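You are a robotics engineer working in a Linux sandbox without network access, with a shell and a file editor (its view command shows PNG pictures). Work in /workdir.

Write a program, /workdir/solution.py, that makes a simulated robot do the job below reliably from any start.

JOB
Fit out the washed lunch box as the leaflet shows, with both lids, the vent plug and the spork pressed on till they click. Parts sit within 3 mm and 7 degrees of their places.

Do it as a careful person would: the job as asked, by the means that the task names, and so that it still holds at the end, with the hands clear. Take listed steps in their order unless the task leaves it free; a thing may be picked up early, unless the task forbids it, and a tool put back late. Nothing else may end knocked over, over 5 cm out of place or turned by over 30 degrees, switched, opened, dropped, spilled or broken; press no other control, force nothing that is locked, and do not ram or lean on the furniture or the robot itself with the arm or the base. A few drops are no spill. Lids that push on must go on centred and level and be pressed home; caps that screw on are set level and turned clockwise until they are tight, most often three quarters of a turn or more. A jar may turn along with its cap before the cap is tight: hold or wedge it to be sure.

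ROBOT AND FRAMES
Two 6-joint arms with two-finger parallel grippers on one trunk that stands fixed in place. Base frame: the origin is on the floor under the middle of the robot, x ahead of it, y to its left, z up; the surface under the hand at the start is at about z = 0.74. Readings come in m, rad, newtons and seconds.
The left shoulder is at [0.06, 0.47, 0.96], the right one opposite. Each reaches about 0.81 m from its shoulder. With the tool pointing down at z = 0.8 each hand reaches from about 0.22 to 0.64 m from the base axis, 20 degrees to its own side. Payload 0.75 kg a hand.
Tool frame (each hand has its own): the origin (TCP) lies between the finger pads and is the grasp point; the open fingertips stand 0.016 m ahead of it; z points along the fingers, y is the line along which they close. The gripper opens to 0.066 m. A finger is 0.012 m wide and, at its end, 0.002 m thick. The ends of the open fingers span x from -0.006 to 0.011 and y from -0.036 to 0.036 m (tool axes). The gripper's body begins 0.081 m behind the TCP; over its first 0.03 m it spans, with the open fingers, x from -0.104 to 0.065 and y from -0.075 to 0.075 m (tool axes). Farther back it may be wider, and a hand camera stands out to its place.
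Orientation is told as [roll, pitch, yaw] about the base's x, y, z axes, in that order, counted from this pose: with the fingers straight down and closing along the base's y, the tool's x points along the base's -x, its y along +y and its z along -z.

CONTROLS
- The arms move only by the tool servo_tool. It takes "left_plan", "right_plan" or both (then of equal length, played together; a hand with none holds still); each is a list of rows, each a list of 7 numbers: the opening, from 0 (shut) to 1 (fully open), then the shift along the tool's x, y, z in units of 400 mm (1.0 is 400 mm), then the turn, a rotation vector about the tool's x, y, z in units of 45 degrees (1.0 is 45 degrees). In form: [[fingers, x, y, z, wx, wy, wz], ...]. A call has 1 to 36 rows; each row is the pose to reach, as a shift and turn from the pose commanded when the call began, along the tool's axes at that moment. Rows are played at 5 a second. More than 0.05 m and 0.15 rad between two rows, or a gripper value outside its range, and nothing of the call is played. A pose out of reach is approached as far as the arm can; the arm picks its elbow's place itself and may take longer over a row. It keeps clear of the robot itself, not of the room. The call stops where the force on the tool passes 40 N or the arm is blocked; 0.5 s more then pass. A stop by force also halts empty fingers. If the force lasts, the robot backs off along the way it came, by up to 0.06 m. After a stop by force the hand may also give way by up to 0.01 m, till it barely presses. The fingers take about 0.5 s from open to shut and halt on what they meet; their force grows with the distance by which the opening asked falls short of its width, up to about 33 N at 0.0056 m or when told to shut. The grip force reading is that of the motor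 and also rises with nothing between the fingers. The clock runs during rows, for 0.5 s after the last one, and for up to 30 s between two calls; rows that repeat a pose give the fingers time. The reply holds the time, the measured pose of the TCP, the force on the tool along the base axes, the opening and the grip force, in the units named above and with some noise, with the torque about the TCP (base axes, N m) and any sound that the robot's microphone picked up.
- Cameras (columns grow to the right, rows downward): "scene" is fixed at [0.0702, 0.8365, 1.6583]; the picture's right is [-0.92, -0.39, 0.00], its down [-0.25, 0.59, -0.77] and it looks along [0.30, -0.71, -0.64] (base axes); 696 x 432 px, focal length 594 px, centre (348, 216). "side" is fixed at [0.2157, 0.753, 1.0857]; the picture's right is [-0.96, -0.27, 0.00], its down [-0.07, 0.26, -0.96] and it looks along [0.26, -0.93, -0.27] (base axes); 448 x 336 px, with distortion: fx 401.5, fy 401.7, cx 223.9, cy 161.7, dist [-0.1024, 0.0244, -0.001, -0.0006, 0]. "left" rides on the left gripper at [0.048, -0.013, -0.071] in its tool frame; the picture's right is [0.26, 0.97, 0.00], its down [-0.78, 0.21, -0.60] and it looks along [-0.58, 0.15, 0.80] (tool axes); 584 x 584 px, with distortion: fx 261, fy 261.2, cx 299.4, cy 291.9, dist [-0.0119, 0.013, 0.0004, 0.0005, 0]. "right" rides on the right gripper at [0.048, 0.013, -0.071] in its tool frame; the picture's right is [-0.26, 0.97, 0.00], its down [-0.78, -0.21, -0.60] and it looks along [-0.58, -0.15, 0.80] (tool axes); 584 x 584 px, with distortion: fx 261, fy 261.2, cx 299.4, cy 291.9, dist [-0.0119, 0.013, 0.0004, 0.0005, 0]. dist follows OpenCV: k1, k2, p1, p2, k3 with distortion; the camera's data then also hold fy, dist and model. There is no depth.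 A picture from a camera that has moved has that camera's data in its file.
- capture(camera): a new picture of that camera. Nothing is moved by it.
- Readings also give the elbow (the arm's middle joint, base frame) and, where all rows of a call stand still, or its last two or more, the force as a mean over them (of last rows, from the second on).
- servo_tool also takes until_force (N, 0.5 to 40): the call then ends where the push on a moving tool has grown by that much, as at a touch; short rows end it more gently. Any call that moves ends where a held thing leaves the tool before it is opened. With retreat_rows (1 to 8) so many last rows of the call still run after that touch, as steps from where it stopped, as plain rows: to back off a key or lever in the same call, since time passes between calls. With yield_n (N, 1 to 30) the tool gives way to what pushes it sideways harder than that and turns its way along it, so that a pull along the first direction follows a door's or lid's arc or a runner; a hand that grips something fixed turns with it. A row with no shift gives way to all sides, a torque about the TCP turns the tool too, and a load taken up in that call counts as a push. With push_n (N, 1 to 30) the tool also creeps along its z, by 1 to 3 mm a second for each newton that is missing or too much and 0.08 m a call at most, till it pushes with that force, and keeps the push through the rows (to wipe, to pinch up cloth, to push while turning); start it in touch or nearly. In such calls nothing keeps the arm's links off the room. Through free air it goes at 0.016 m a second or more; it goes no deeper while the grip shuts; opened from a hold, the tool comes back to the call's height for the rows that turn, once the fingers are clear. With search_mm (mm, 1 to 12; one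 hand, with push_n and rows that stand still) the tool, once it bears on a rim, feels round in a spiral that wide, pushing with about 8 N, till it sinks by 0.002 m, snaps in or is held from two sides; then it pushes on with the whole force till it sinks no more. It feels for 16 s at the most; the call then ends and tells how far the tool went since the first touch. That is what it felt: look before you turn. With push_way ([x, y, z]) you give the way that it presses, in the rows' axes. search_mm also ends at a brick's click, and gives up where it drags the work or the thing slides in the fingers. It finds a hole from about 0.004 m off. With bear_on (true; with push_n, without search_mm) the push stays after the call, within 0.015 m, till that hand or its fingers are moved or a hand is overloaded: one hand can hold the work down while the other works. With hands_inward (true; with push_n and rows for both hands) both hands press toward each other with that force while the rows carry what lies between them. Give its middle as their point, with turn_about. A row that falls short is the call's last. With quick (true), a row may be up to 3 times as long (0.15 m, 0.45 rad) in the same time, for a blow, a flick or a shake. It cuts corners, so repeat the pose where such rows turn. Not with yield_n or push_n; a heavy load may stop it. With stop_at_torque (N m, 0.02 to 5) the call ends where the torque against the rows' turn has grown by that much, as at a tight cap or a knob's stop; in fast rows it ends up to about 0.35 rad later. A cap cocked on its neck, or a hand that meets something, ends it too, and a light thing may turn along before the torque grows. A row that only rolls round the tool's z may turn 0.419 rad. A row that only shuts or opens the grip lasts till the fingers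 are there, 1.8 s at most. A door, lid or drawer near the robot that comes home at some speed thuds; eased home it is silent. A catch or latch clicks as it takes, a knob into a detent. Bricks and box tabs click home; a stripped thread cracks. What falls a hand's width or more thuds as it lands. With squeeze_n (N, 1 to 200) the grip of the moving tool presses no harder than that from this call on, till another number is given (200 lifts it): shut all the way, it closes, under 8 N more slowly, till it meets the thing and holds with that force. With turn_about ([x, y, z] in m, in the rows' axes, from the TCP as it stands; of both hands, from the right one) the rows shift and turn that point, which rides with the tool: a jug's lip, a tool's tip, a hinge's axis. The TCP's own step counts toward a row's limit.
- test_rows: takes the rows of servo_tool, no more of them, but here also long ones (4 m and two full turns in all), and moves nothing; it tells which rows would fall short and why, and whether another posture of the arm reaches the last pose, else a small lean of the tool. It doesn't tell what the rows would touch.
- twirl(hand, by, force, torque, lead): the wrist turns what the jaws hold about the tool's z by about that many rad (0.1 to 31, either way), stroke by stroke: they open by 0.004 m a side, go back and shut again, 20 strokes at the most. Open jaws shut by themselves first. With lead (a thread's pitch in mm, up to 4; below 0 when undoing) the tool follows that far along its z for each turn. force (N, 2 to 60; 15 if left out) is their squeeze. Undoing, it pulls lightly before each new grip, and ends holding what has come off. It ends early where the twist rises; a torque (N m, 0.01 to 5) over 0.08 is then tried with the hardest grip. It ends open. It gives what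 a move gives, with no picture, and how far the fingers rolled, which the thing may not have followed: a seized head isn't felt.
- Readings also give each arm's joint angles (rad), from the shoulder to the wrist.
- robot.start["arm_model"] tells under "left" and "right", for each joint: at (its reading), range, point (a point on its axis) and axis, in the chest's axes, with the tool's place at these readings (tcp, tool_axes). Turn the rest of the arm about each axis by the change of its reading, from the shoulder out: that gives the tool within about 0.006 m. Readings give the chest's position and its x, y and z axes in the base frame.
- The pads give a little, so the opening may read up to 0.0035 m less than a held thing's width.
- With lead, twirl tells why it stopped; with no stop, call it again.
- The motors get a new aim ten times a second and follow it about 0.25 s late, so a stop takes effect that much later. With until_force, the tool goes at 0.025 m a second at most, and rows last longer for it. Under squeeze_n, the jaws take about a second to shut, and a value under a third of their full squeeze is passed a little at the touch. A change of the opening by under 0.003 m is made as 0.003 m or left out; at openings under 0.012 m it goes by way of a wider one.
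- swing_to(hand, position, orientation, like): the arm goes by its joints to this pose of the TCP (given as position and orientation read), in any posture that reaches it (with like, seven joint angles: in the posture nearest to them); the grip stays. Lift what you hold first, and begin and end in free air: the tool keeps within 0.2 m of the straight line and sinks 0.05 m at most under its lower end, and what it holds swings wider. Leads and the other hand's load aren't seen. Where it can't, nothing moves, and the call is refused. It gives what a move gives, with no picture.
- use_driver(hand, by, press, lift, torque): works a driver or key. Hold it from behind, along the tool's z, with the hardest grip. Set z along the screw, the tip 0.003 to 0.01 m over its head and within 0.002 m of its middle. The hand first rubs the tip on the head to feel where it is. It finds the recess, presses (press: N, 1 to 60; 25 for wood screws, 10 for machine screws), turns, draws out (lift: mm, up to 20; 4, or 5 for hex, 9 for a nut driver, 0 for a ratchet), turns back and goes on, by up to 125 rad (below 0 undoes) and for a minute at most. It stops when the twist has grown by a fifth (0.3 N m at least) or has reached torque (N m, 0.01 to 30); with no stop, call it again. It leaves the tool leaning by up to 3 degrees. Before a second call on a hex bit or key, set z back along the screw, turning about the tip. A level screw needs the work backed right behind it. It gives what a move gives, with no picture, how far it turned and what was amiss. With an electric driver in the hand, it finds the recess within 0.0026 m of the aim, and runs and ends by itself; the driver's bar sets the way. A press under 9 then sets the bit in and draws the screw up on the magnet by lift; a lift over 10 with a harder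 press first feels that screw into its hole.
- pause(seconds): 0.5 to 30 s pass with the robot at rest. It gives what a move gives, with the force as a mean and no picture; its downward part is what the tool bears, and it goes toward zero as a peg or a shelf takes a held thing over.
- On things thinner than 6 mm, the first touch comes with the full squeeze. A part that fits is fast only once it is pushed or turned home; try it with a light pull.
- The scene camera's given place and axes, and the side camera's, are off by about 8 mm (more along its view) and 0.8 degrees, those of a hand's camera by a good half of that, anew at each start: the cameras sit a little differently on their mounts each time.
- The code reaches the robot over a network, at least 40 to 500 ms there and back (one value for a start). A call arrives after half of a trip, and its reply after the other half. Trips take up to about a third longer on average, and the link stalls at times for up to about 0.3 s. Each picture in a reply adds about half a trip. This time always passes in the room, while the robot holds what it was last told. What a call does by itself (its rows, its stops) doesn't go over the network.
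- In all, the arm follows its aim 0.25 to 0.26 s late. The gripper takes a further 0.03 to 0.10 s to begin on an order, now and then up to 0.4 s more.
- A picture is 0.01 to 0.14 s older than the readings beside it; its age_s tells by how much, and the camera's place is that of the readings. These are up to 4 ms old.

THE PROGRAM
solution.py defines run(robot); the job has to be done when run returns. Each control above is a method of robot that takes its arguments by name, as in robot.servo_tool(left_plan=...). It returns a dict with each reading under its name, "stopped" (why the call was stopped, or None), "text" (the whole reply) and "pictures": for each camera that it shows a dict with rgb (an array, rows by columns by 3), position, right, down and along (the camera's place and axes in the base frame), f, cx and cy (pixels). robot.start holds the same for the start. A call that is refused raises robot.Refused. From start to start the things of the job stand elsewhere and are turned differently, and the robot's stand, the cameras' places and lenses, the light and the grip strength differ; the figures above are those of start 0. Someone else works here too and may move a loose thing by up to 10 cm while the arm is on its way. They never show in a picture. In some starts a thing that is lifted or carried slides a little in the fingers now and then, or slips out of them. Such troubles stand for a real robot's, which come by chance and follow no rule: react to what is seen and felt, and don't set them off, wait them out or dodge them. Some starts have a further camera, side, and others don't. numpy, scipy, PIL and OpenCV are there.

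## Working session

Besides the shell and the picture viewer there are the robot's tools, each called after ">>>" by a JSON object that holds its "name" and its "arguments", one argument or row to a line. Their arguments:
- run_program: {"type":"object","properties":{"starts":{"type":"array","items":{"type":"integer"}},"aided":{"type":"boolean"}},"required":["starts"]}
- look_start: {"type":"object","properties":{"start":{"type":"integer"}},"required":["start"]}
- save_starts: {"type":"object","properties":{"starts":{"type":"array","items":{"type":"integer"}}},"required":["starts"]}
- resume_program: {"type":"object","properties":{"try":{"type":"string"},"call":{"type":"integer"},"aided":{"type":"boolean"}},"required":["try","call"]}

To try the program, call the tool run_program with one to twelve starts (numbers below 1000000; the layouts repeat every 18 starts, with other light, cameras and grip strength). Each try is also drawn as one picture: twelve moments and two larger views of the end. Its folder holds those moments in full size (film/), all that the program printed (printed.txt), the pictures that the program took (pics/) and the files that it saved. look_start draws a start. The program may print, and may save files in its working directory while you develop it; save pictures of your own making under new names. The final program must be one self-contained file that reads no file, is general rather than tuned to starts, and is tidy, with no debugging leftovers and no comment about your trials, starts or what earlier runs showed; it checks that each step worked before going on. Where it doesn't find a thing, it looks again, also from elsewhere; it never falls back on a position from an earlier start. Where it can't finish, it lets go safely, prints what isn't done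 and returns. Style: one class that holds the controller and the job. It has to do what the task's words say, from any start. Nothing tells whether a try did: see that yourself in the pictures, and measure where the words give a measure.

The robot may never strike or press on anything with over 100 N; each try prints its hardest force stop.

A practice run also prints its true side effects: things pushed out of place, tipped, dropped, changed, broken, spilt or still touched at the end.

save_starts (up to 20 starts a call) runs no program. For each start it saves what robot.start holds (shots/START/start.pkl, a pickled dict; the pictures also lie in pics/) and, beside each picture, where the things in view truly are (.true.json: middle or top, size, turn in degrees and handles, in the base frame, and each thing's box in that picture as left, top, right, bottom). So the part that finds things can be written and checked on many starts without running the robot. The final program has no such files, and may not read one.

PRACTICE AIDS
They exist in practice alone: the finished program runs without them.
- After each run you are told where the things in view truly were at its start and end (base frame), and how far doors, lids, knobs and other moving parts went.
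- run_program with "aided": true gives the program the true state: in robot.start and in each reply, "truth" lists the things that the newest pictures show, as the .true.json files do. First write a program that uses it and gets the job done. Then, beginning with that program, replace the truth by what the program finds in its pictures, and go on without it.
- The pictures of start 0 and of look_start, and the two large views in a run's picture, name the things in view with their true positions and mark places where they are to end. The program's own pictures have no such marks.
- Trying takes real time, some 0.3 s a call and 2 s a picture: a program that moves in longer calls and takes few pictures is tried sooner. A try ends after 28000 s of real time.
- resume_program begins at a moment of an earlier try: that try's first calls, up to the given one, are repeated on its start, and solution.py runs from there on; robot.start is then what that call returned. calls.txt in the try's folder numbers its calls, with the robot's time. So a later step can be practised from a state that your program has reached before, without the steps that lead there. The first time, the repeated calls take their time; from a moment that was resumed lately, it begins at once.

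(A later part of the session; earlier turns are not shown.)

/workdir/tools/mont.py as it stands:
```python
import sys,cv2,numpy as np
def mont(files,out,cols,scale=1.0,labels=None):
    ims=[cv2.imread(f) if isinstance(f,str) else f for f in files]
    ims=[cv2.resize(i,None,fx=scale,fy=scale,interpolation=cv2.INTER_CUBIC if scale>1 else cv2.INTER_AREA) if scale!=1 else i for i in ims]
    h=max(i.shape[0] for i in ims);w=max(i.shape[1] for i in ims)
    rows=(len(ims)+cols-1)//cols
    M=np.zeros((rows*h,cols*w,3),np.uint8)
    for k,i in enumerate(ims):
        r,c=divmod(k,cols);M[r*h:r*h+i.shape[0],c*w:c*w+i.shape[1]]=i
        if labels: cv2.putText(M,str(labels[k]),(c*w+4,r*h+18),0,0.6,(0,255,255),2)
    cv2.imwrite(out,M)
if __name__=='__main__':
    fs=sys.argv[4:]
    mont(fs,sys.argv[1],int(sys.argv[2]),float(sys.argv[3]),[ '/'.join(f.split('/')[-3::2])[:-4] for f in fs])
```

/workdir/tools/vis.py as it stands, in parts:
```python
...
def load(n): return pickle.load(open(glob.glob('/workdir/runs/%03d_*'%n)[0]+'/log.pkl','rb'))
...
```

View /workdir/view/a.png

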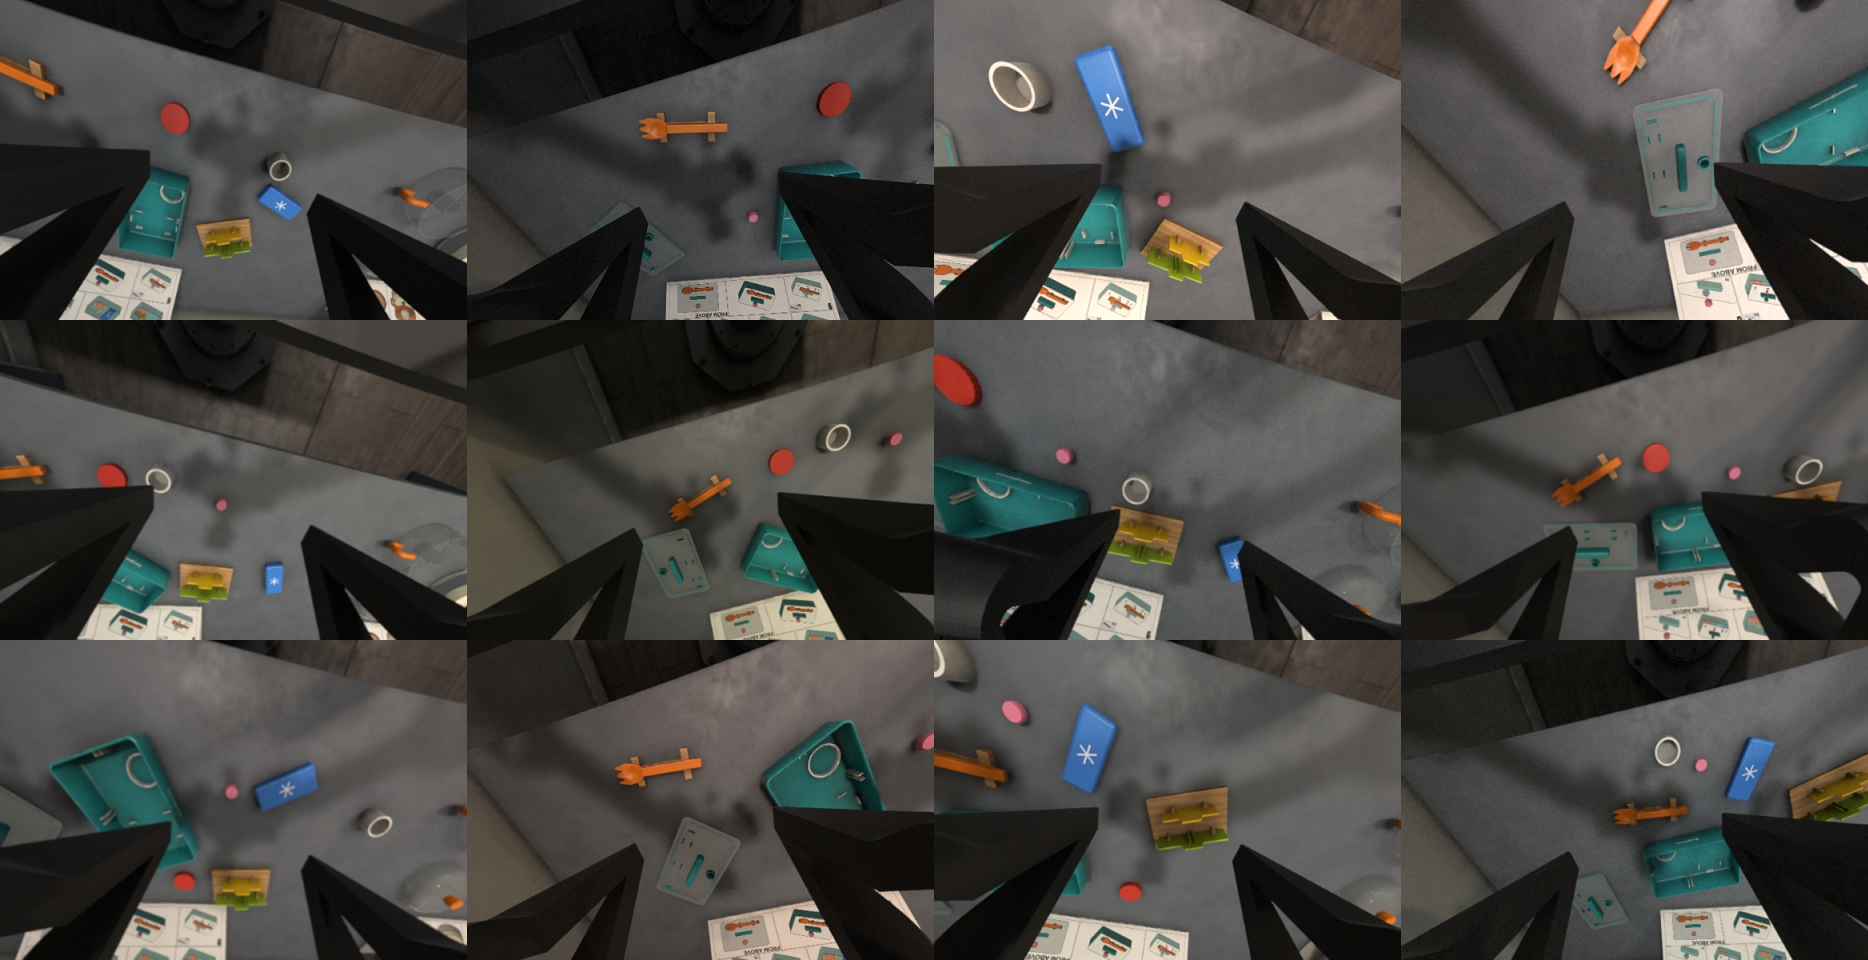

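```bash
mkdir -p /workdir/src; cd /workdir/src; cat > a_head.py <<'E'
"""Fit out the lunch box as its leaflet shows.

Poses are 4 x 4 matrices in metres. The shapes of the things are given in millimetres, in frames
at the middle of their undersides. The hand cameras fit these shapes to the pictures; the same
fits tell how far the arms truly are from their readings.
"""
from types import SimpleNamespace

import cv2
import numpy as np
from numpy.linalg import inv, norm
from scipy.optimize import least_squares

MM = 0.001
DEG = np.pi / 180
TABLE = 0.74
HANDS = ("left", "right")

# ---------------------------------------------------------------- geometry


def turn(vector):
    """Rotation matrices of rotation vectors."""
    vector = np.asarray(vector, float)
    angle = norm(vector, axis=-1)[..., None, None]
    cross = np.cross(np.eye(3), vector[..., None, :])
    return (np.eye(3) + np.sinc(angle / np.pi) * cross
            + 0.5 * np.sinc(angle / (2 * np.pi)) ** 2 * cross @ cross)


def turn_of(matrix):
    """Rotation vector of a rotation by less than half a turn."""
    axis = 0.5 * (matrix[[2, 0, 1], [1, 2, 0]] - matrix[[1, 2, 0], [2, 0, 1]])
    return axis / np.sinc(np.arctan2(norm(axis), 0.5 * (np.trace(matrix) - 1)) / np.pi)


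def about(axis, angle):
    """Rotation about the x (0), y (1) or z (2) axis."""
    return turn(np.multiply.outer(angle, np.eye(3)[axis]))


def frame(rotation=np.eye(3), position=(0, 0, 0)):
    shape = np.broadcast_shapes(np.shape(rotation)[:-2], np.shape(position)[:-1])
    pose = np.zeros(shape + (4, 4))
    pose[..., :3, :3], pose[..., :3, 3], pose[..., 3, 3] = rotation, position, 1
    return pose


def level(x, y, z=TABLE, yaw=0.0):
    return frame(about(2, yaw), np.stack(np.broadcast_arrays(x, y, z), -1))


def nudge(step):
    """Pose of a shift and a rotation vector."""
    return frame(turn(step[3:]), step[:3])


def step_of(pose):
    return np.r_[pose[:3, 3], turn_of(pose[:3, :3])]


def raised(pose, height):
    return frame(position=(0, 0, height)) @ pose


def apply(pose, points):
    return points @ np.swapaxes(pose[..., :3, :3], -1, -2) + pose[..., None, :3, 3]


def yaw_of(pose):
    return np.arctan2(pose[..., 1, 0], pose[..., 0, 0])


def lean_of(pose):
    return np.arccos(np.clip(pose[..., 2, 2], -1, 1))


def flatten(pose, z=None):
    return level(pose[0, 3], pose[1, 3], pose[2, 3] if z is None else z, yaw_of(pose))


def wrap(angle):
    return (angle + np.pi) % (2 * np.pi) - np.pi


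def ramp(value, low, high):
    return np.clip((value - low) / (high - low), 0, 1)


# ---------------------------------------------------------------- arms

SHOULDER = {"left": np.array([0.06, 0.47, 0.96]), "right": np.array([0.06, -0.47, 0.96])}
UPPER_ARM, UPPER_BEND, FOREARM, WRIST_TO_TOOL = np.hypot(0.3, 0.06), np.arctan2(0.06, 0.3), 0.3, 0.1997
JOINT_LOW = np.array([-1.6, -1.1, 0.42, -1.7, 0.25, -2.75])
JOINT_HIGH = np.array([1.6, 1.16, 3.0, 1.7, 2.1, 2.75])
STIFFNESS = np.array([80.0, 390, 320, 45, 105, 50])
DOWN = np.diag([-1.0, 1, -1])
FULL_OPENING = 0.066
PAD = np.array([0.0034, 0, 0.016])      # middle of the fingertips in the tool frame


def tool_pose(hand, joints):
    """Waist, shoulder, elbow, forearm roll, wrist pitch and tool roll to the tool's pose."""
    q = np.moveaxis(joints, -1, 0)
    waist = about(2, q[0])
    forearm = waist @ about(1, q[1] + q[2])
    tool = forearm @ about(2, q[3]) @ about(1, q[4]) @ about(2, q[5])
    upper = waist @ about(1, q[1] + UPPER_BEND)
    return frame(tool, SHOULDER[hand] + UPPER_ARM * upper[..., 2] + FOREARM * forearm[..., 2]
                 + WRIST_TO_TOOL * tool[..., 2])


def joints_of(hand, pose):
    """Inverse of tool_pose; out of reach the elbow comes out straight."""
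    x, y, z = np.moveaxis(pose[..., :3, 3] - WRIST_TO_TOOL * pose[..., :3, 2] - SHOULDER[hand], -1, 0)
    bend = (x * x + y * y + z * z - UPPER_ARM ** 2 - FOREARM ** 2) / (2 * UPPER_ARM * FOREARM)
    waist, elbow = np.arctan2(y, x), np.arccos(np.clip(bend, -1, 1))
    shoulder = (np.arctan2(np.hypot(x, y), z)
                - np.arctan2(FOREARM * np.sin(elbow), UPPER_ARM + FOREARM * np.cos(elbow)))
    wrist = about(1, -shoulder - elbow) @ about(2, -waist) @ pose[..., :3, :3]
    return np.stack([waist, shoulder - UPPER_BEND, elbow + UPPER_BEND,
                     np.arctan2(wrist[..., 1, 2], wrist[..., 0, 2]), lean_of(wrist),
                     np.arctan2(wrist[..., 2, 1], -wrist[..., 2, 0])], -1)


def jacobian(hand, joints):
    """Motion of the TCP by each joint."""
    moved = tool_pose(hand, joints + 1e-6 * np.eye(6))[:, :3, 3]
    return (moved - tool_pose(hand, joints)[:3, 3]).T / 1e-6


def pointing(yaw, lean=0.0, toward=0.0):
    """Tool down and turned by yaw, with the fingertips then leant toward an azimuth."""
    return about(2, toward) @ about(1, -lean) @ about(2, yaw - toward) @ DOWN


def finger(opening, side, part):
    """Corners of a finger's tapered end, or of its root, in the tool frame."""
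    sections = {"end": ((16, -1.6, 8.3, 0, 1.8), (-24, -15.4, 16.6, 3.6, 18.4)),
                "shank": ((-24, -15.4, 16.6, 1, 18.4), (-45, -21, 22, 1, 26)),
                "root": ((-33, 10, 19, 0, 21), (-40, 10, 25, 0, 23), (-47, -21, 28, 0, 26),
                         (-62, -21, 28, 0, 34))}[part]
    return np.array([(x * MM, side * (opening / 2 + y * MM), z * MM) for z, x0, x1, y0, y1 in sections
                     for x in (x0, x1) for y in (y0, y1)])


# ---------------------------------------------------------------- shapes

# hue, its tolerance (degrees), and the saturations between which a pixel comes to count
COLOURS = {"teal": (180, 17, 0.25, 0.45), "pale teal": (176, 26, 0.09, 0.2),
           "green": (72, 16, 0.4, 0.6), "yellow": (44, 7.5, 0.55, 0.7),
           "blue": (215, 14, 0.25, 0.45), "red": (5, 9, 0.35, 0.55),
           "orange": (24, 9, 0.5, 0.66), "wood": (31, 9, 0.25, 0.4), "pink": (343, 12, 0.17, 0.32)}


def circle(radius, z, x=0, y=0):
    angle = np.linspace(0, 2 * np.pi, 40, endpoint=False)
    return np.c_[x + radius * np.cos(angle), y + radius * np.sin(angle), np.full(40, z)] * MM


def rounded(half_x, half_y, radius, z, x=0, y=0):
    angle = (np.arange(4)[:, None] + np.linspace(0, 1, 5)).ravel() * np.pi / 2
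    corner = np.repeat([(1, 1), (-1, 1), (-1, -1), (1, -1)], 5, 0) * (half_x - radius, half_y - radius)
    return np.c_[corner + radius * np.c_[np.cos(angle), np.sin(angle)] + (x, y), np.full(20, z)] * MM


def block(x, y, z):
    """Corners of a block from its ranges."""
    return np.array([(a, b, c) for a in x for b in y for c in z], float) * MM


def lump(colour, *points):
    """A convex piece, seen by its outline."""
    return SimpleNamespace(colour=colour, points=np.vstack(points), hole=False)


def hole(colour, *points):
    """A convex piece or an opening, seen by the colour round it."""
    return SimpleNamespace(colour=colour, points=np.vstack(points), hole=True)


def shape(pieces, solids, symmetry):
    """Solids are blocks that hide and obstruct; symmetry is the least turn that changes nothing."""
    bounds = np.array([(solid.min(0), solid.max(0)) for solid in solids])
    return SimpleNamespace(pieces=pieces, solids=bounds, symmetry=symmetry,
                           size=bounds[:, 1].max(0) - bounds[:, 0].min(0))

E
cat > b_shapes.py <<'E'

def divider(colour, half, *ribs):
    plate = block((-half, half), (-1.5, 1.5), (0, 36))
    tab = np.vstack([block((-17, 17), (-1.5, 1.5), (36,)), block((-13, 13), (-1.5, 1.5), (48,))])
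    return shape([lump(colour, piece) for piece in (plate, tab, *ribs)], [plate, tab, *ribs],
                 360 if ribs else 180)


SHAPES = {
    "box": shape(
        [lump("teal", rounded(93, 59, 9.8, 60), rounded(93, 59, 9.5, 4.8)),
         hole("teal", circle(23.2, 11.8, 49, -29), circle(23.2, 3, 49, -29))],
        [block((-93, 93), y, (0, 60)) for y in ((-59, -56.5), (56.5, 59))]
        + [block(x, (-59, 59), (0, 60)) for x in ((-93, -90.5), (90.5, 93))], 360),
    "pot": shape([lump("white", circle(19, 40)), hole("white", circle(16, 40))],
                 [block((-19, 19), (-19, 19), (0, 40))], 0),
    "pot lid": shape([lump("red", circle(22.5, 0), circle(22.5, 12))],
                     [block((-22.5, 22.5), (-22.5, 22.5), (0, 12))], 0),
    "long divider": divider("green", 55.5, block((-4.5, 4.5), (-7.5, -1.5), (0, 36))),
    "short divider": divider("yellow", 39.5),
    "ice pack": shape([lump("blue", rounded(21, 47, 4, 3), rounded(21, 47, 4, 19), rounded(18, 44, 2, 22),
                            rounded(18, 44, 2, 0))], [block((-21, 21), (-47, 47), (0, 22))], 180),
    "lid": shape([lump("teal", rounded(35, 7, 3, 10), rounded(35, 7, 3, 33)),
                  lump("teal", circle(11, 10, 0, 38), circle(11, 18, 0, 38))],
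                 [block((-95, 95), (-61, 61), (0, 10)), block((-35, 35), (-7, 7), (10, 34))], 360),
    "plug": shape([lump("pink", circle(10, 0), circle(10, 20))], [block((-10, 10), (-10, 10), (0, 20))], 0),
    "spork": shape([lump("orange", block((-70, 25), (-6, 6), (0, 8))),
                    lump("orange", block((25, 70), (-14, 14), (3, 8)))],
                   [block((-70, 70), (-16, 16), (0, 11))], 360),
    "rack": shape([lump("wood", block((-62, 62), (-45, 45), (0, 10)))],
                  [block((-62, 62), (-45, 45), (0, 10))], 180),
}

E
cat > c_core.py <<'E'

class LunchBoxJob:
    def __init__(self, robot):
        self.robot = robot
        self.reading = robot.start
        self.arms = {hand: self.new_arm(hand) for hand in HANDS}
        self.where = {}             # last known poses of the things
        self.sightings = []         # poses of the box in the hand cameras, for the calibration
        self.epoch = 0              # counts the times the box may have been shifted
        self.sounds = ""

    def new_arm(self, hand):
        """Errors are 6 joint offsets, a shift of the shoulder and 6 of the camera's mount."""
        pose = self.read_pose(hand)
        return SimpleNamespace(
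            aim=pose, goal=pose, lag=np.zeros(6), opening=self.reading[hand + "_width"], held=None, grip=None,
            mount=inv(pose) @ self.picture_pose(self.robot.start["pictures"][hand]),
            errors=np.zeros(15), mount_seen=np.zeros(6), mount_weight=np.diag(1 / MOUNT_SPREAD))

    # ------------------------------------------------------------ readings and true poses

    def read_pose(self, hand):
        roll, pitch, yaw = self.reading[hand + "_orientation"]
        return frame(about(2, yaw) @ about(1, pitch) @ about(0, roll) @ DOWN, self.reading[hand + "_position"])

    @staticmethod
    def picture_pose(picture):
        u, _, v = np.linalg.svd(np.stack([picture["right"], picture["down"], picture["along"]], 1))
        return frame(u @ v, picture["position"])

    def true_pose(self, hand, joints, errors=None):
        errors = self.arms[hand].errors if errors is None else errors
        return frame(position=errors[6:9]) @ tool_pose(hand, joints + errors[:6])

    def joints_for(self, hand, pose):
        """The joint readings at which the tool truly has this pose."""
        errors = self.arms[hand].errors
        return joints_of(hand, frame(position=-errors[6:9]) @ pose) - errors[:6]

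    def joints(self, hand):
        return joints_of(hand, self.read_pose(hand))

    def tool(self, hand):
        return self.true_pose(hand, self.joints(hand))

    def camera(self, view):
        arm = self.arms[view.hand]
        return self.true_pose(view.hand, view.joints) @ arm.mount @ nudge(arm.errors[9:])

    def slack(self, hand, pose):
        """How far the joints stay from their limits; negative out of reach."""
        joints = self.joints_for(hand, pose)
        return np.minimum(joints - JOINT_LOW, JOINT_HIGH - joints).min(-1)

    # ------------------------------------------------------------ motion

    def play(self, hand, path, openings=None, **options):
        """Command a list of joint positions; tells whether it ran to its end."""
        arm = self.arms[hand]
        poses = tool_pose(hand, np.array(path))
        openings = [arm.opening] * len(poses) if openings is None else openings
        for first in range(0, len(poses), 36):
            batch = list(zip(poses, openings))[first:first + 36]
            rows = [np.r_[np.clip(opening / FULL_OPENING, 0, 1), step_of(inv(arm.aim) @ pose) / ROW_UNITS].tolist()
                    for pose, opening in batch]
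            self.reading = self.robot.servo_tool(**{hand + "_plan": rows}, **options)
            self.sounds += self.reading["text"].lower()
            arm.aim, arm.opening = batch[-1]
            if self.reading["stopped"]:
                arm.aim, arm.goal, arm.lag = self.read_pose(hand), self.tool(hand), np.zeros(6)
                return False
        return True

    def follow(self, hand, waypoints, stride=0.04, **options):
        """Go through joint positions in rows that are short enough, and come to rest."""
        path = [joints_of(hand, self.arms[hand].aim)]
        for waypoint in waypoints:
            line = tool_pose(hand, np.linspace(path[-1], waypoint, 9))
            steps = np.array([step_of(step) for step in inv(line[:-1]) @ line[1:]])
            rows = 8 * max(norm(steps[:, :3], axis=1).max() / stride, norm(steps[:, 3:], axis=1).max() / 0.135)
            path += list(np.linspace(path[-1], waypoint, int(rows) + 2)[1:])
        return self.play(hand, path[1:] + path[-1:], **options)

    def expect_lag(self, hand, joints, travel):
        """Each joint trails its aim, by more where it lifts the arm."""
        arm = self.arms[hand]
        lever = norm(tool_pose(hand, joints)[:2, 3] - SHOULDER[hand][:2])
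        middle = np.array([0, 0.003 + 0.033 * lever, 0.008, 0, 0, 0])
        half = np.array([0.0025, 0.005 + 0.019 * lever, 0.006, 0.002, 0.002, 0.002])
        arm.lag = arm.lag + ramp(abs(travel), 0.002, 0.008) * (middle - np.sign(travel) * half - arm.lag)

    def move(self, hand, *goals):
        """Go by the joints through free air."""
        arm, waypoints = self.arms[hand], []
        last = self.joints(hand)
        for goal in goals:
            joints = self.joints_for(hand, goal)
            self.expect_lag(hand, joints, joints - last)
            waypoints.append(joints - arm.lag)
            last = joints
        arm.goal = goals[-1]
        return self.follow(hand, waypoints)

    def slide(self, hand, goal, stride=0.02):
        """Go along a straight line."""
        arm = self.arms[hand]
        start, step = arm.goal, step_of(inv(arm.goal) @ goal)
        count = int(norm(step[:3]) / (0.7 * stride)) + 1
        path = self.joints_for(hand, np.array([start @ nudge(step * k / count) for k in range(count + 1)]))
        before = arm.lag
        self.expect_lag(hand, path[-1], path[-1] - path[0])
        change = (arm.lag - before) * (np.sign(arm.lag - before) != np.sign(path[-1] - path[0]))
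        arm.goal, arm.lag = goal, before + change
        return self.follow(hand, [path[0] - arm.lag] + list(path[1:] - arm.lag), stride=0.045)

    def settle(self, hand, tolerance=0.4 * MM, tries=7):
        """Work the tool onto its goal against the joints' friction; returns what it is off sideways."""
        arm = self.arms[hand]
        target = self.joints_for(hand, arm.goal)
        for attempt in range(tries + 1):
            off = self.tool(hand)[:3, 3] - arm.goal[:3, 3]
            askew = norm(turn_of(self.tool(hand)[:3, :3].T @ arm.goal[:3, :3]))
            if attempt == tries or (norm(off[:2]) < tolerance and abs(off[2]) < 3 * tolerance and askew < 0.012):
                return norm(off[:2])
            arm.lag = arm.lag + self.joints(hand) - target
            self.follow(hand, [target - arm.lag])

    def set_opening(self, hand, opening, **options):
        aim = joints_of(hand, self.arms[hand].aim)
        self.play(hand, [aim] * 3, [opening] * 3, **options)
        return self.reading[hand + "_width"]

    # ------------------------------------------------------------ pictures

    def look(self, hand):
        """A white-balanced picture of the hand's camera, with the fingers masked."""
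        picture = self.robot.capture(camera=hand)["pictures"][hand]
        return self.view_of(hand, picture, self.reading[hand + "_width"])

    def view_of(self, hand, picture, opening):
        image = picture["rgb"].astype(np.float32)
        grey = image[::4, ::4].reshape(-1, 3)
        grey = grey[(np.ptp(grey, axis=1) < 0.25 * grey.max(1)) & (grey.min(1) > 40) & (grey.max(1) < 230)]
        if len(grey) > 2500:
            self.arms[hand].cast = np.median(grey / grey.mean(1, keepdims=True), 0)
        image = cv2.GaussianBlur(image / self.arms[hand].cast, (0, 0), 0.7)
        view = SimpleNamespace(
            hand=hand, image=image, hsv=cv2.cvtColor(image, cv2.COLOR_RGB2HSV), maps={}, opening=opening,
            joints=joints_of(hand, self.picture_pose(picture) @ inv(self.arms[hand].mount)),
            focal=np.array([picture["f"], picture.get("fy", picture["f"])]),
            centre=np.array([picture["cx"], picture["cy"]]) - 0.5, distortion=picture.get("dist", np.zeros(5)))
        self.mask_fingers(view)
        return view

    def mask_fingers(self, view):
        arm = self.arms[view.hand]
        seen_from = inv(arm.mount @ nudge(arm.errors[9:]))
        fingers = [apply(seen_from, finger(view.opening, side, part))
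                   for side in (-1, 1) for part in ("end", "shank", "root")]
        view.fingers = cv2.dilate(self.paint(view, fingers), np.ones((7, 7), np.uint8))

    @staticmethod
    def project(view, points):
        """Pixels of points in the camera's frame."""
        x, y = np.moveaxis(points[..., :2] / np.maximum(points[..., 2:], 0.004), -1, 0)
        k1, k2, p1, p2, k3 = view.distortion
        square = np.minimum(x * x + y * y, 3)
        radial = 1 + square * (k1 + square * (k2 + square * k3))
        return view.centre + view.focal * np.stack([x * radial + 2 * p1 * x * y + p2 * (square + 2 * x * x),
                                                    y * radial + 2 * p2 * x * y + p1 * (square + 2 * y * y)], -1)

    def ground(self, view, pixels, height):
        """Where the rays of these pixels meet a level plane."""
        camera = self.camera(view)
        rays = np.c_[(pixels - view.centre) / view.focal, np.ones(len(pixels))]
        for _ in range(2):
            rays[:, :2] += (pixels - self.project(view, rays)) / view.focal
        rays = rays @ camera[:3, :3].T
        return camera[:3, 3] + rays * ((height - camera[2, 3]) / np.minimum(rays[:, 2:], -0.05))

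    def paint(self, view, lumps):
        """Mask of convex point sets in the camera's frame."""
        mask = np.zeros(view.image.shape[:2], np.uint8)
        for points in lumps:
            corners = np.round(8 * self.project(view, points)).astype(np.int32)
            cv2.fillConvexPoly(mask, cv2.convexHull(corners), 1, shift=3)
        return mask

    @staticmethod
    def sample(image, pixels):
        pixels = pixels.astype(np.float32).reshape(len(pixels), -1, 2)
        return cv2.remap(image, pixels, None, cv2.INTER_LINEAR, borderMode=cv2.BORDER_REPLICATE)

    @staticmethod
    def colour_map(view, colour):
        """How well each pixel has this colour, from 0 to 1."""
        if colour not in view.maps:
            hue, saturation, value = cv2.split(view.hsv)
            if colour == "white":
                around = cv2.morphologyEx(value, cv2.MORPH_OPEN, np.ones((13, 13), np.uint8))
                match = ramp(value / (around + 5), 1.1, 1.4) * ramp(saturation, 0.33, 0.23)
            else:
                middle, tolerance, pale, full = COLOURS[colour]
                match = (ramp(abs((hue - middle + 180) % 360 - 180), 1.3 * tolerance, 0.7 * tolerance)
                         * ramp(saturation, pale, full) * ramp(saturation * value, 4, 9))
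            view.maps[colour] = match.astype(np.float32)
        return view.maps[colour]

    # ------------------------------------------------------------ fitting shapes to pictures

    def outline(self, view, points, seen_from):
        """Points every few pixels along a convex piece's outline, their pixels and outward normals."""
        local = apply(seen_from, points)
        hull = cv2.convexHull(np.float32(1000 * local[:, :2] / np.maximum(local[:, 2:], 0.004)), returnPoints=False)
        corners = points[np.r_[hull[:, 0], hull[0]]]
        length = norm(np.diff(np.clip(self.project(view, apply(seen_from, corners)), -600, 1200), axis=0), axis=1)
        marks = np.r_[0, np.cumsum(length)]
        along = np.arange(1.5, marks[-1], 3.0)
        index = np.searchsorted(marks, along) - 1
        edge = corners[index + 1] - corners[index]
        spots = corners[index] + edge * ((along - marks[index]) / length[index])[:, None]
        pixels = self.project(view, apply(seen_from, spots))
        tangent = self.project(view, apply(seen_from, spots + 0.01 * edge)) - pixels
        normals = tangent[:, ::-1] * (1, -1) / (norm(tangent, axis=1, keepdims=True) + 1e-12)
        inside = ((pixels > 5) & (pixels < np.array(view.image.shape[1::-1]) - 6)).all(1)
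        inside &= apply(seen_from, spots)[:, 2] > 0.01
        return spots[inside], pixels[inside], normals[inside]

    def scene(self):
        """Poses of all things, the held ones too."""
        held = {arm.held: self.tool(hand) @ inv(arm.grip) for hand, arm in self.arms.items() if arm.held}
        return {**self.where, **held}

    @staticmethod
    def hidden(eye, points, scene):
        """Which points lie behind a solid; a solid does not hide its own surface."""
        behind = np.zeros(len(points), bool)
        for name, pose in scene.items():
            low, high = SHAPES[name].solids[:, None, 0] - MM, SHAPES[name].solids[:, None, 1] + MM
            start, ends = apply(inv(pose), eye[None]), apply(inv(pose), points)
            near, far = (low - start) / (ends - start + 1e-12), (high - start) / (ends - start + 1e-12)
            enters, leaves = np.minimum(near, far).max(-1), np.maximum(near, far).min(-1)
            behind |= ((enters < leaves) & (leaves > 0) & (leaves < 1)).any(0)
        return behind

    def find_edges(self, view, pixels, normals, colour, reach):
        """How far along each normal the colour ends, to a fraction of a pixel; nan where it does not."""
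        steps = np.arange(-reach - 3, reach + 3.1, 0.5)
        line = pixels[:, None] + normals[:, None] * steps[:, None]
        profile, offsets, rows = self.sample(view.image, line), steps[6:-6], np.arange(len(pixels))
        if colour in ("white", "dark"):
            shade = profile.mean(-1) * (1 if colour == "white" else -1)
            slope = (shade[:, 4:-8] - shade[:, 8:-4]) / (abs(shade[:, 6:-6]) + 15)
            score, least = slope, 0.08
        else:
            match = self.sample(self.colour_map(view, colour), line)
            score, least = (match[:, 1:-11] + match[:, 3:-9] - match[:, 9:-3] - match[:, 11:-1]) / 2, 0.3
        best = np.argmax(score * np.exp(-0.5 * (offsets / reach) ** 2), 1)
        if colour not in ("white", "dark"):
            contrast = profile[rows, best + 1] - profile[rows, best + 11]
            shade = np.einsum("nkc,nc->nk", profile, contrast - contrast.mean(1, keepdims=True))
            slope = shade[:, 4:-8] - shade[:, 8:-4]
        peak = np.argmax(np.where(abs(offsets - offsets[best, None]) < 1.6, slope, -np.inf), 1)
        peak = np.clip(peak, 1, len(offsets) - 2)
        before, top, after = (slope[rows, peak + k] for k in (-1, 0, 1))
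        offset = offsets[peak] + 0.5 * np.clip(0.5 * (before - after) / np.minimum(before - 2 * top + after, -1e-9), -1, 1)
        return np.where(score[rows, best] > least, offset, np.nan)

    def match(self, view, pieces, pose, reach, scene):
        """Visible outline points of the pieces, the edges found for them, their normals and pieces."""
        camera = self.camera(view)
        seen_from, found = inv(camera) @ pose, [np.zeros((0, 8))]
        lumps = [apply(seen_from, piece.points) for piece in pieces if not piece.hole]
        body = self.paint(view, lumps).astype(np.float32)
        for number, piece in enumerate(pieces):
            spots, pixels, normals = self.outline(view, piece.points, seen_from)
            if not len(spots):
                continue
            clear = ~self.hidden(camera[:3, 3], apply(pose, spots), scene)
            if piece.colour != "dark":
                clear &= self.sample(view.fingers, pixels)[:, 0] == 0
            if not piece.hole:
                clear &= self.sample(body, pixels + 2.5 * normals)[:, 0] < 0.5
            spots, pixels, normals = spots[clear], pixels[clear], normals[clear] * (-1 if piece.hole else 1)
            if len(spots):
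                edges = pixels + normals * self.find_edges(view, pixels, normals, piece.colour, reach)[:, None]
                found.append(np.c_[spots, edges, normals, np.full(len(spots), number)])
        return np.split(np.vstack(found), [3, 5, 7], axis=1)

    def fit_pieces(self, view, pieces, pose, spread, scene, pivot=None, reaches=(8, 4, 2.5, 2.5)):
        """Refine a pose on the picture's edges. Spread is how far it may be off along and about
        the pivot's axes. Support is the share of the visible outline that agrees with the result."""
        pivot = pose if pivot is None else pivot
        seen_from, inner, step = inv(self.camera(view)) @ pivot, inv(pivot) @ pose, np.zeros(6)
        for reach in reaches:
            spots, edges, normals, numbers = self.match(view, pieces, pivot @ nudge(step) @ inner, reach, scene)
            for _ in range(4):
                trials = np.array([seen_from @ nudge(step + d) @ inner for d in 1e-6 * np.eye(7, 6, -1)])
                misses = ((self.project(view, apply(trials, spots)) - edges) * normals).sum(-1)
                miss, slopes = np.nan_to_num(misses[0], nan=99), np.nan_to_num(misses[1:] - misses[0]) / 1e-6
                weight = 1 / (1 + (miss / max(0.7, reach / 3)) ** 2) ** 2
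                weight /= 0.25 * max(1, weight.sum() / 60)
                information = slopes * weight @ slopes.T + np.diag(spread ** -2)
                step = step - np.linalg.solve(information, slopes @ (weight * miss) + step / spread ** 2)
        agrees = abs(miss) < 1.1
        return SimpleNamespace(pose=pivot @ nudge(step) @ inner, step=step, information=information,
                               doubt=np.sqrt(np.diag(inv(information))), count=int(agrees.sum()),
                               support=agrees.sum() / (len(miss) + 2), agrees=agrees, numbers=numbers[:, 0],
                               edges=edges)

    def fit(self, view, name, pose, spread=None, **options):
        scene = {**self.scene(), name: pose}
        return self.fit_pieces(view, SHAPES[name].pieces, pose, STANDING if spread is None else spread,
                               scene, **options)

    def slide_over(self, view, name, pose, radius):
        """Shift a thing's silhouette over the picture; returns the best score and pose."""
        seen_from, pieces = inv(self.camera(view)) @ pose, SHAPES[name].pieces
        colour = pieces[0].colour
        lumps = [apply(seen_from, piece.points) for piece in pieces if not piece.hole and piece.colour == colour]
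        body = self.paint(view, lumps)
        x, y, width, height = cv2.boundingRect(cv2.dilate(body, np.ones((9, 9), np.uint8)))
        if body.sum() < 30:
            return 0, pose
        holes = [apply(seen_from, piece.points) for piece in pieces if piece.hole]
        body = (body & ~self.paint(view, holes))[y:y + height, x:x + width]
        template = (1.7 * body - 0.7 * cv2.dilate(body, np.ones((7, 7), np.uint8))).astype(np.float32)
        middle = apply(seen_from, pieces[0].points.mean(0, keepdims=True))
        pad = int(np.clip(radius * view.focal[0] / max(middle[0, 2], 0.03), 3, 80))
        evidence = np.pad((2 * self.colour_map(view, colour) - 1) * (1 - view.fingers), pad)
        scores = cv2.matchTemplate(evidence[y:y + height + 2 * pad, x:x + width + 2 * pad], template, cv2.TM_CCORR)
        _, score, _, corner = cv2.minMaxLoc(scores)
        pixel = self.project(view, middle)
        start, end = self.ground(view, np.vstack([pixel, pixel + np.array(corner) - pad]),
                                 pose[2, 3] + pieces[0].points[:, 2].mean())
        return score / abs(template).sum(), frame(position=end - start) @ pose

    def search(self, view, name, pose, radius, yaws=(0,), spread=None):
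        """Fit a thing that may be off by this radius and by these turns."""
        guesses = [self.slide_over(view, name, pose @ frame(about(2, yaw)), radius) for yaw in yaws]
        pose = max(guesses, key=lambda guess: guess[0])[1]
        pose = self.slide_over(view, name, pose, radius / 3)[1]
        return self.fit(view, name, pose, spread)

    # ------------------------------------------------------------ calibration

    def fit_fingers(self, view):
        """Tell where the camera sits on its mount from the outlines of the open fingers."""
        arm = self.arms[view.hand]
        pieces = [lump("dark", finger(view.opening, side, "end")) for side in (-1, 1)]
        seen_from = inv(arm.mount)
        spots, _, normals = map(np.vstack, zip(*(self.outline(view, piece.points, seen_from) for piece in pieces)))
        spots, normals = spots[spots[:, 2] > -0.018][::2], normals[spots[:, 2] > -0.018][::2]
        shifts = np.mgrid[-8:9, -8:9, -18:19:2].reshape(3, -1).T * MM
        pixels = self.project(view, apply(seen_from, spots) - shifts[:, None])
        shade = view.image.mean(-1)
        contrast = self.sample(shade, pixels + 2.5 * normals) - self.sample(shade, pixels - 2.5 * normals)
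        best = shifts[np.clip(contrast, -20, 20).mean(1).argmax()]
        camera = self.camera(view)
        tool = camera @ frame(position=-best) @ seen_from
        fit = self.fit_pieces(view, pieces, tool, MOUNT_SPREAD, {}, pivot=camera, reaches=(4, 3, 2.5))
        if fit.support > 0.55:
            weight = np.linalg.cholesky(inv(inv(fit.information) + np.diag(MOUNT_FLOOR ** 2))).T
            arm.mount_seen, arm.mount_weight = step_of(seen_from @ inv(fit.pose) @ camera), weight
            arm.errors[9:] = arm.mount_seen
            self.mask_fingers(view)
        return fit

    def note_box(self, view, fit):
        """Keep a good sighting of the box on the table for the calibration."""
        if fit.support > 0.6 and fit.count > 80:
            self.sightings.append(SimpleNamespace(
                hand=view.hand, joints=view.joints, box=inv(self.camera(view)) @ fit.pose, epoch=self.epoch,
                doubt=np.hypot(2 * fit.doubt, SIGHTING_FLOOR)))

    def calibrate(self):
        """Find the arms' errors: in every sighting the box stands level on the table, and from one
        sighting to the next it stays where it is, unless somebody has moved it."""
        seen = self.sightings
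        joints, boxes, doubt = (np.array([getattr(s, key) for s in seen]) for key in ("joints", "box", "doubt"))
        linked = np.diff([s.epoch for s in seen]) == 0
        link_doubt = np.hypot(doubt[1:], doubt[:-1])[:, [0, 1, 5]]

        def misses(scaled):
            poses, priors = np.zeros_like(boxes), []
            for hand, errors in zip(HANDS, scaled.reshape(2, -1) * ERROR_SPREAD):
                arm, own = self.arms[hand], np.array([s.hand == hand for s in seen])
                poses[own] = self.true_pose(hand, joints[own], errors) @ arm.mount @ nudge(errors[9:]) @ boxes[own]
                priors += [errors[:9] / ERROR_SPREAD[:9], arm.mount_weight @ (errors[9:] - arm.mount_seen)]
            unlevel = np.c_[poses[:, 2, 3] - TABLE, poses[:, 2, 1], poses[:, 2, 0]] / doubt[:, 2:5]
            moves = inv(poses[:-1]) @ poses[1:]
            moved = np.c_[moves[:, :2, 3], np.sin(2 * yaw_of(moves)) / 2] / link_doubt
            data = np.vstack([unlevel, moved[linked]])
            size = norm(data, axis=1, keepdims=True) / softness + 1e-9
            return np.concatenate([(data * np.sqrt(np.log1p(size ** 2)) / size).ravel()] + priors)

        scaled = np.concatenate([self.arms[hand].errors / ERROR_SPREAD for hand in HANDS])
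        for softness in (10, 2):
            scaled = least_squares(misses, scaled, max_nfev=12).x
        for hand, errors in zip(HANDS, scaled.reshape(2, -1) * ERROR_SPREAD):
            self.arms[hand].errors = errors
E
cat > b2_const.py <<'E'
ROW_UNITS = np.array([0.4] * 3 + [np.pi / 4] * 3)
MOUNT_SPREAD = np.array([3 * MM, 3 * MM, 7 * MM, 0.4 * DEG, 0.4 * DEG, 0.4 * DEG])
MOUNT_FLOOR = np.array([0.3 * MM, 0.3 * MM, 0.4 * MM, 0.12 * DEG, 0.12 * DEG, 0.12 * DEG])
ERROR_SPREAD = np.r_[np.array([1.2, 0.4, 0.4, 4, 2.5, 0.8]) * DEG, 6 * MM, 6 * MM, 4 * MM, MOUNT_SPREAD]
SIGHTING_FLOOR = np.array([0.4 * MM, 0.4 * MM, 0.4 * MM, 0.15 * DEG, 0.15 * DEG, 0.15 * DEG])
STANDING = np.array([10 * MM, 10 * MM, 0.7 * MM, 0.3 * DEG, 0.3 * DEG, 10 * DEG])
LOOSE = np.array([20 * MM, 20 * MM, 20 * MM, 5 * DEG, 5 * DEG, 10 * DEG])

E
sed -i 's/errors=np.zeros(15), mount_seen/cast=np.ones(3, np.float32), errors=np.zeros(15), mount_seen/' c_core.py
cat > /workdir/tools/build.sh <<'E'
cd /workdir/src; cat $(ls [a-z]*_*.py | sort -t_ -k1,1) > /workdir/tools/job.py
E
sh /workdir/tools/build.sh; grep -n "^class\|^SHAPES\|^ROW_UNITS" /workdir/tools/job.py
cat > /workdir/tools/off.py <<'E'
import sys,pickle,glob,time,importlib
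sys.path.insert(0,'/workdir/tools')
from job import *
from mont import mont
np.set_printoptions(precision=2,suppress=True,linewidth=200)
TN={'box':'lunch box','pot':'dressing pot','pot lid':'dressing pot lid','lid':'lunch box lid','plug':'vent plug','rack':'peg rack','rest':'spork rest'}
def tpose(truth,name):
    t=next((t for t in truth if t['name']==TN.get(name,name)),None)
    return None if t is None else level(*t['centre'][:2],t['foot_top_z'][0],t['yaw']*DEG)
def old(run):
    D=pickle.load(open(glob.glob(f'/workdir/runs/{run}*')[0]+'/log.pkl','rb'))
    return LunchBoxJob(SimpleNamespace(start=D['start'])),D['log']
def oldview(J,e): return J.view_of(e['cam'],e['pic'],e['read'][e['cam']+'_width'])
def pic(J,v,things=(),fits=(),sc=1.5,crop=None,gain=None,fingers=False):
    g=gain or min(2.2,200/np.percentile(v.image,97))
    im=cv2.resize(np.clip(v.image[...,::-1]*g,0,255).astype(np.uint8),None,fx=sc,fy=sc,interpolation=cv2.INTER_CUBIC)
    def dot(p,c,r=.8):
        if np.isfinite(p).all(): cv2.circle(im,tuple(int(x) for x in ((p+.5)*sc-.5)*16),int(16*r),c,-1,cv2.LINE_AA,4)
    for n,pose in things:
        for pc in (SHAPES[n].pieces if isinstance(n,str) else n):
            for p in J.outline(v,pc.points,inv(J.camera(v))@pose)[1][::2]: dot(p,(255,0,255),.6)
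    for f in fits:
        for p,a in zip(f.edges,f.agrees): dot(p,(0,255,0) if a else (0,0,255),.6)
    if fingers: cv2.drawContours(im,cv2.findContours(cv2.resize(v.fingers,None,fx=sc,fy=sc),0,1)[0],-1,(0,255,255),1)
    if crop: im=im[max(0,int(crop[1]*sc)):int(crop[3]*sc),max(0,int(crop[0]*sc)):int(crop[2]*sc)]
    return im
def ss(s): return np.r_[s[:3]/MM,s[3:]/DEG]
E
cat > /workdir/tools/o1.py <<'E'
from off import *
for run in ('006_start3','006_start4','006_start11'):
    J,L=old(run);t0=time.time()
    for h in HANDS:
        V=[e for e in L if e['cam']==h];f=J.fit_fingers(oldview(J,V[0]));print(h,f.support.round(2),ss(J.arms[h].errors[9:]),ss(f.doubt))
        for e in V[:22:4]:
            v=oldview(J,e);f=J.search(v,'box',tpose(e['truth'],'box'),.04,spread=LOOSE);J.note_box(v,f);J.calibrate()
    for h in HANDS: print(J.arms[h].errors[:6]/DEG,J.arms[h].errors[6:9]/MM,ss(J.arms[h].errors[9:]))
    print('time',time.time()-t0)
    for h in HANDS:
        R=[]
        for e in [e for e in L if e['cam']==h]:
            v=oldview(J,e);B=tpose(e['truth'],'box');f=J.search(v,'box',B,.02,spread=LOOSE);R.append(np.r_[ss(step_of(inv(B)@f.pose)),f.support,f.count])
        R=np.array(R);print(h,'med',np.median(R,0),'sd',R.std(0),'minsup',R[:,6].min().round(2))
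J,L=old('007_start3');ims=[]
J.fit_fingers(oldview(J,L[8]))
for i in (8,10,12): ims.append(pic(J,oldview(J,L[i]),fingers=True,sc=1))
mont(ims,'/workdir/view/a.png',3)
E
cd /workdir/tools; python o1.py
```

```text
196:SHAPES = {
221:ROW_UNITS = np.array([0.4] * 3 + [np.pi / 4] * 3)
230:class LunchBoxJob:
left 0.54 [0. 0. 0. 0. 0. 0.] [0.29 0.15 0.07 0.11 0.17 0.04]
right 0.63 [ 3.17 -0.36 -1.46  0.47 -0.26 -0.02] [0.33 0.17 0.12 0.12 0.18 0.05]
[ 0.5  -0.08  0.23 -1.33 -0.21 -1.1 ] [ 2.23 -3.55  1.39] [-0.56  2.26  2.44  0.09  0.41 -0.03]
[ 0.97  0.43  0.14 -4.33 -1.51 -1.79] [-2.23  3.55  2.86] [ 2.88 -0.4  -1.9   0.54 -0.2  -0.06]
time 4.402329683303833
left med [  1.72   3.5    0.34  -0.13   0.02   0.35   0.82 222.  ] sd [ 0.7   0.55  0.61  0.59  0.36  0.14  0.08 28.98] minsup 0.7
right med [  1.91   3.55  -0.3   -0.34   0.17   0.27   0.88 249.  ] sd [ 0.53  1.18  0.8   1.69  1.12  1.06  0.14 64.32] minsup 0.31
left 0.52 [0. 0. 0. 0. 0. 0.] [0.21 0.11 0.07 0.09 0.13 0.04]
right 0.58 [ 0.82  0.98  8.98 -0.18 -0.42 -0.43] [0.26 0.13 0.1  0.1  0.16 0.04]
[ 0.9   0.22 -0.01 -2.11  2.64  0.28] [ 2.13 -0.46  2.19] [ 0.56  2.64 12.52 -0.51 -0.1   0.  ]
[ 0.5   0.1  -0.05 -1.92  1.46 -0.88] [-2.13  0.46  0.2 ] [ 0.68  0.93  8.86 -0.16 -0.51 -0.48]
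time 4.6396403312683105
left med [ -4.36  -4.92  -0.24  -0.54   0.07   0.68   0.9  203.5 ] sd [ 1.    0.54  0.76  0.47  0.46  0.3   0.08 38.8 ] minsup 0.66
right med [ -4.3   -4.64  -0.36   0.06   0.13   0.91   0.91 240.5 ] sd [ 0.39  0.42  0.41  0.24  0.31  0.14  0.09 41.97] minsup 0.63
left 0.62 [ 0.87  1.69 -2.93  0.4   0.15 -0.09] [0.33 0.18 0.13 0.12 0.19 0.05]
right 0.55 [-1.94 -0.91 -8.66  0.17  0.31 -0.04] [0.4  0.2  0.14 0.13 0.21 0.05]
[ 1.81 -0.05 -0.05 -5.63 -0.1  -0.48] [2.57 1.3  1.83] [ 0.82  1.67 -2.92  0.29 -0.08 -0.17]
[-0.12 -0.08  0.28 -2.14 -0.21  1.14] [-2.57 -1.3   2.43] [-1.9  -0.91 -8.94  0.25  0.33 -0.01]
time 4.320647478103638
left med [  5.65   2.68   0.33  -0.01  -0.14  -1.12   0.84 205.  ] sd [ 1.31  1.77  1.2   1.18  0.85  0.31  0.09 42.3 ] minsup 0.64
right med [  5.19   1.91   0.26   0.09   0.29  -0.89   0.86 226.  ] sd [ 0.71  0.69  0.68  0.9   0.54  0.18  0.1  47.4 ] minsup 0.5
```

```bash
cd /workdir/tools; cat > o2.py <<'E'
from off import *
J,L=old('006_start3');ims=[]
for h in HANDS:
    V=[e for e in L if e['cam']==h];f=J.fit_fingers(oldview(J,V[0]))
    for e in V[:22:4]:
        v=oldview(J,e);f=J.search(v,'box',tpose(e['truth'],'box'),.04,spread=LOOSE);J.note_box(v,f);J.calibrate()
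R=[]
for i,e in enumerate([e for e in L if e['cam']=='right']):
    v=oldview(J,e);B=tpose(e['truth'],'box');f=J.search(v,'box',B,.02,spread=LOOSE);s=ss(step_of(inv(B)@f.pose));R.append((norm(s[3:5]),i,v,f));print(i,s,f.support.round(2),ss(f.doubt))
R.sort(key=lambda r:-r[0])
ims=[pic(J,v,[('box',f.pose)],[f],crop=(90,0,520,340),sc=1.4) for _,i,v,f in R[:3]];print([r[1] for r in R[:3]])
J,L=old('007_start3');J.fit_fingers(oldview(J,L[8]))
for i in (8,10,12): ims.append(pic(J,oldview(J,L[i]),fingers=True,sc=1,crop=(0,120,584,584)))
mont(ims,'/workdir/view/a.png',3)
E
python o2.py
```

```text
0 [ 1.95  3.85  0.12 -0.21  0.2   0.36] 0.89 [0.13 0.27 0.2  0.32 0.28 0.09]
1 [ 1.96  3.56 -0.6  -0.46  0.34  0.26] 0.87 [0.16 0.3  0.21 0.35 0.31 0.07]
2 [ 1.89  4.09 -0.19 -0.11 -0.08  0.26] 0.9 [0.06 0.04 0.09 0.08 0.24 0.03]
3 [ 2.03  2.72  2.19 -0.52 -1.99  0.27] 0.68 [0.15 0.24 0.51 0.32 0.29 0.05]
4 [ 1.7   3.67 -0.78 -0.34  0.33  0.2 ] 0.86 [0.12 0.19 0.17 0.25 0.25 0.07]
5 [-0.25 -0.8   1.95  6.31 -4.1   5.08] 0.31 [0.24 0.22 0.33 0.49 0.57 0.31]
6 [ 1.67  3.28 -0.21 -0.51  0.39  0.22] 0.84 [0.12 0.12 0.14 0.21 0.13 0.08]
7 [ 2.1   3.66 -0.63 -0.36  0.08  0.19] 0.91 [0.17 0.31 0.22 0.36 0.27 0.09]
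8 [ 1.75  3.89  0.47 -0.19  0.1   0.28] 0.95 [0.07 0.1  0.09 0.12 0.11 0.08]
9 [ 1.94  2.9  -0.4  -0.4   0.52  0.37] 0.73 [0.16 0.06 0.23 0.22 0.19 0.07]
10 [ 2.18  3.88 -0.2  -0.29  0.28  0.31] 0.93 [0.11 0.21 0.18 0.27 0.17 0.07]
11 [ 2.07  3.56 -0.4  -0.64  0.2   0.31] 0.84 [0.1  0.18 0.14 0.19 0.23 0.06]
12 [ 1.92  3.31 -0.   -0.03  0.27  0.41] 0.86 [0.15 0.17 0.28 0.29 0.2  0.08]
13 [ 1.41  3.45 -0.55 -0.49  0.34  0.2 ] 0.88 [0.2  0.33 0.24 0.39 0.36 0.08]
14 [ 0.78  1.11 -1.26 -3.69 -2.53  2.14] 0.66 [0.14 0.27 0.31 0.25 0.18 0.07]
15 [ 1.8   3.53 -0.13 -0.34  0.05  0.42] 0.86 [0.08 0.15 0.11 0.2  0.16 0.05]
16 [ 2.04  3.56  0.13 -0.14  0.36  0.33] 0.92 [0.18 0.25 0.24 0.29 0.19 0.08]
17 [ 2.35  5.12 -0.72 -0.07 -0.4   0.2 ] 0.96 [0.13 0.21 0.21 0.41 0.2  0.1 ]
18 [ 1.85  5.   -0.81  2.17  0.03  0.29] 0.92 [0.24 0.17 0.41 0.62 0.26 0.11]
19 [ 1.73  2.95 -0.85 -1.59  0.14  0.21] 0.74 [0.37 0.35 0.41 0.51 0.39 0.12]
20 [ 2.02  3.55 -0.19 -0.17  0.32  0.27] 0.91 [0.05 0.13 0.07 0.17 0.11 0.05]
21 [ 1.74  3.53 -0.39 -0.52  0.15  0.26] 0.91 [0.1  0.16 0.15 0.16 0.23 0.05]
[5, 14, 18]
```

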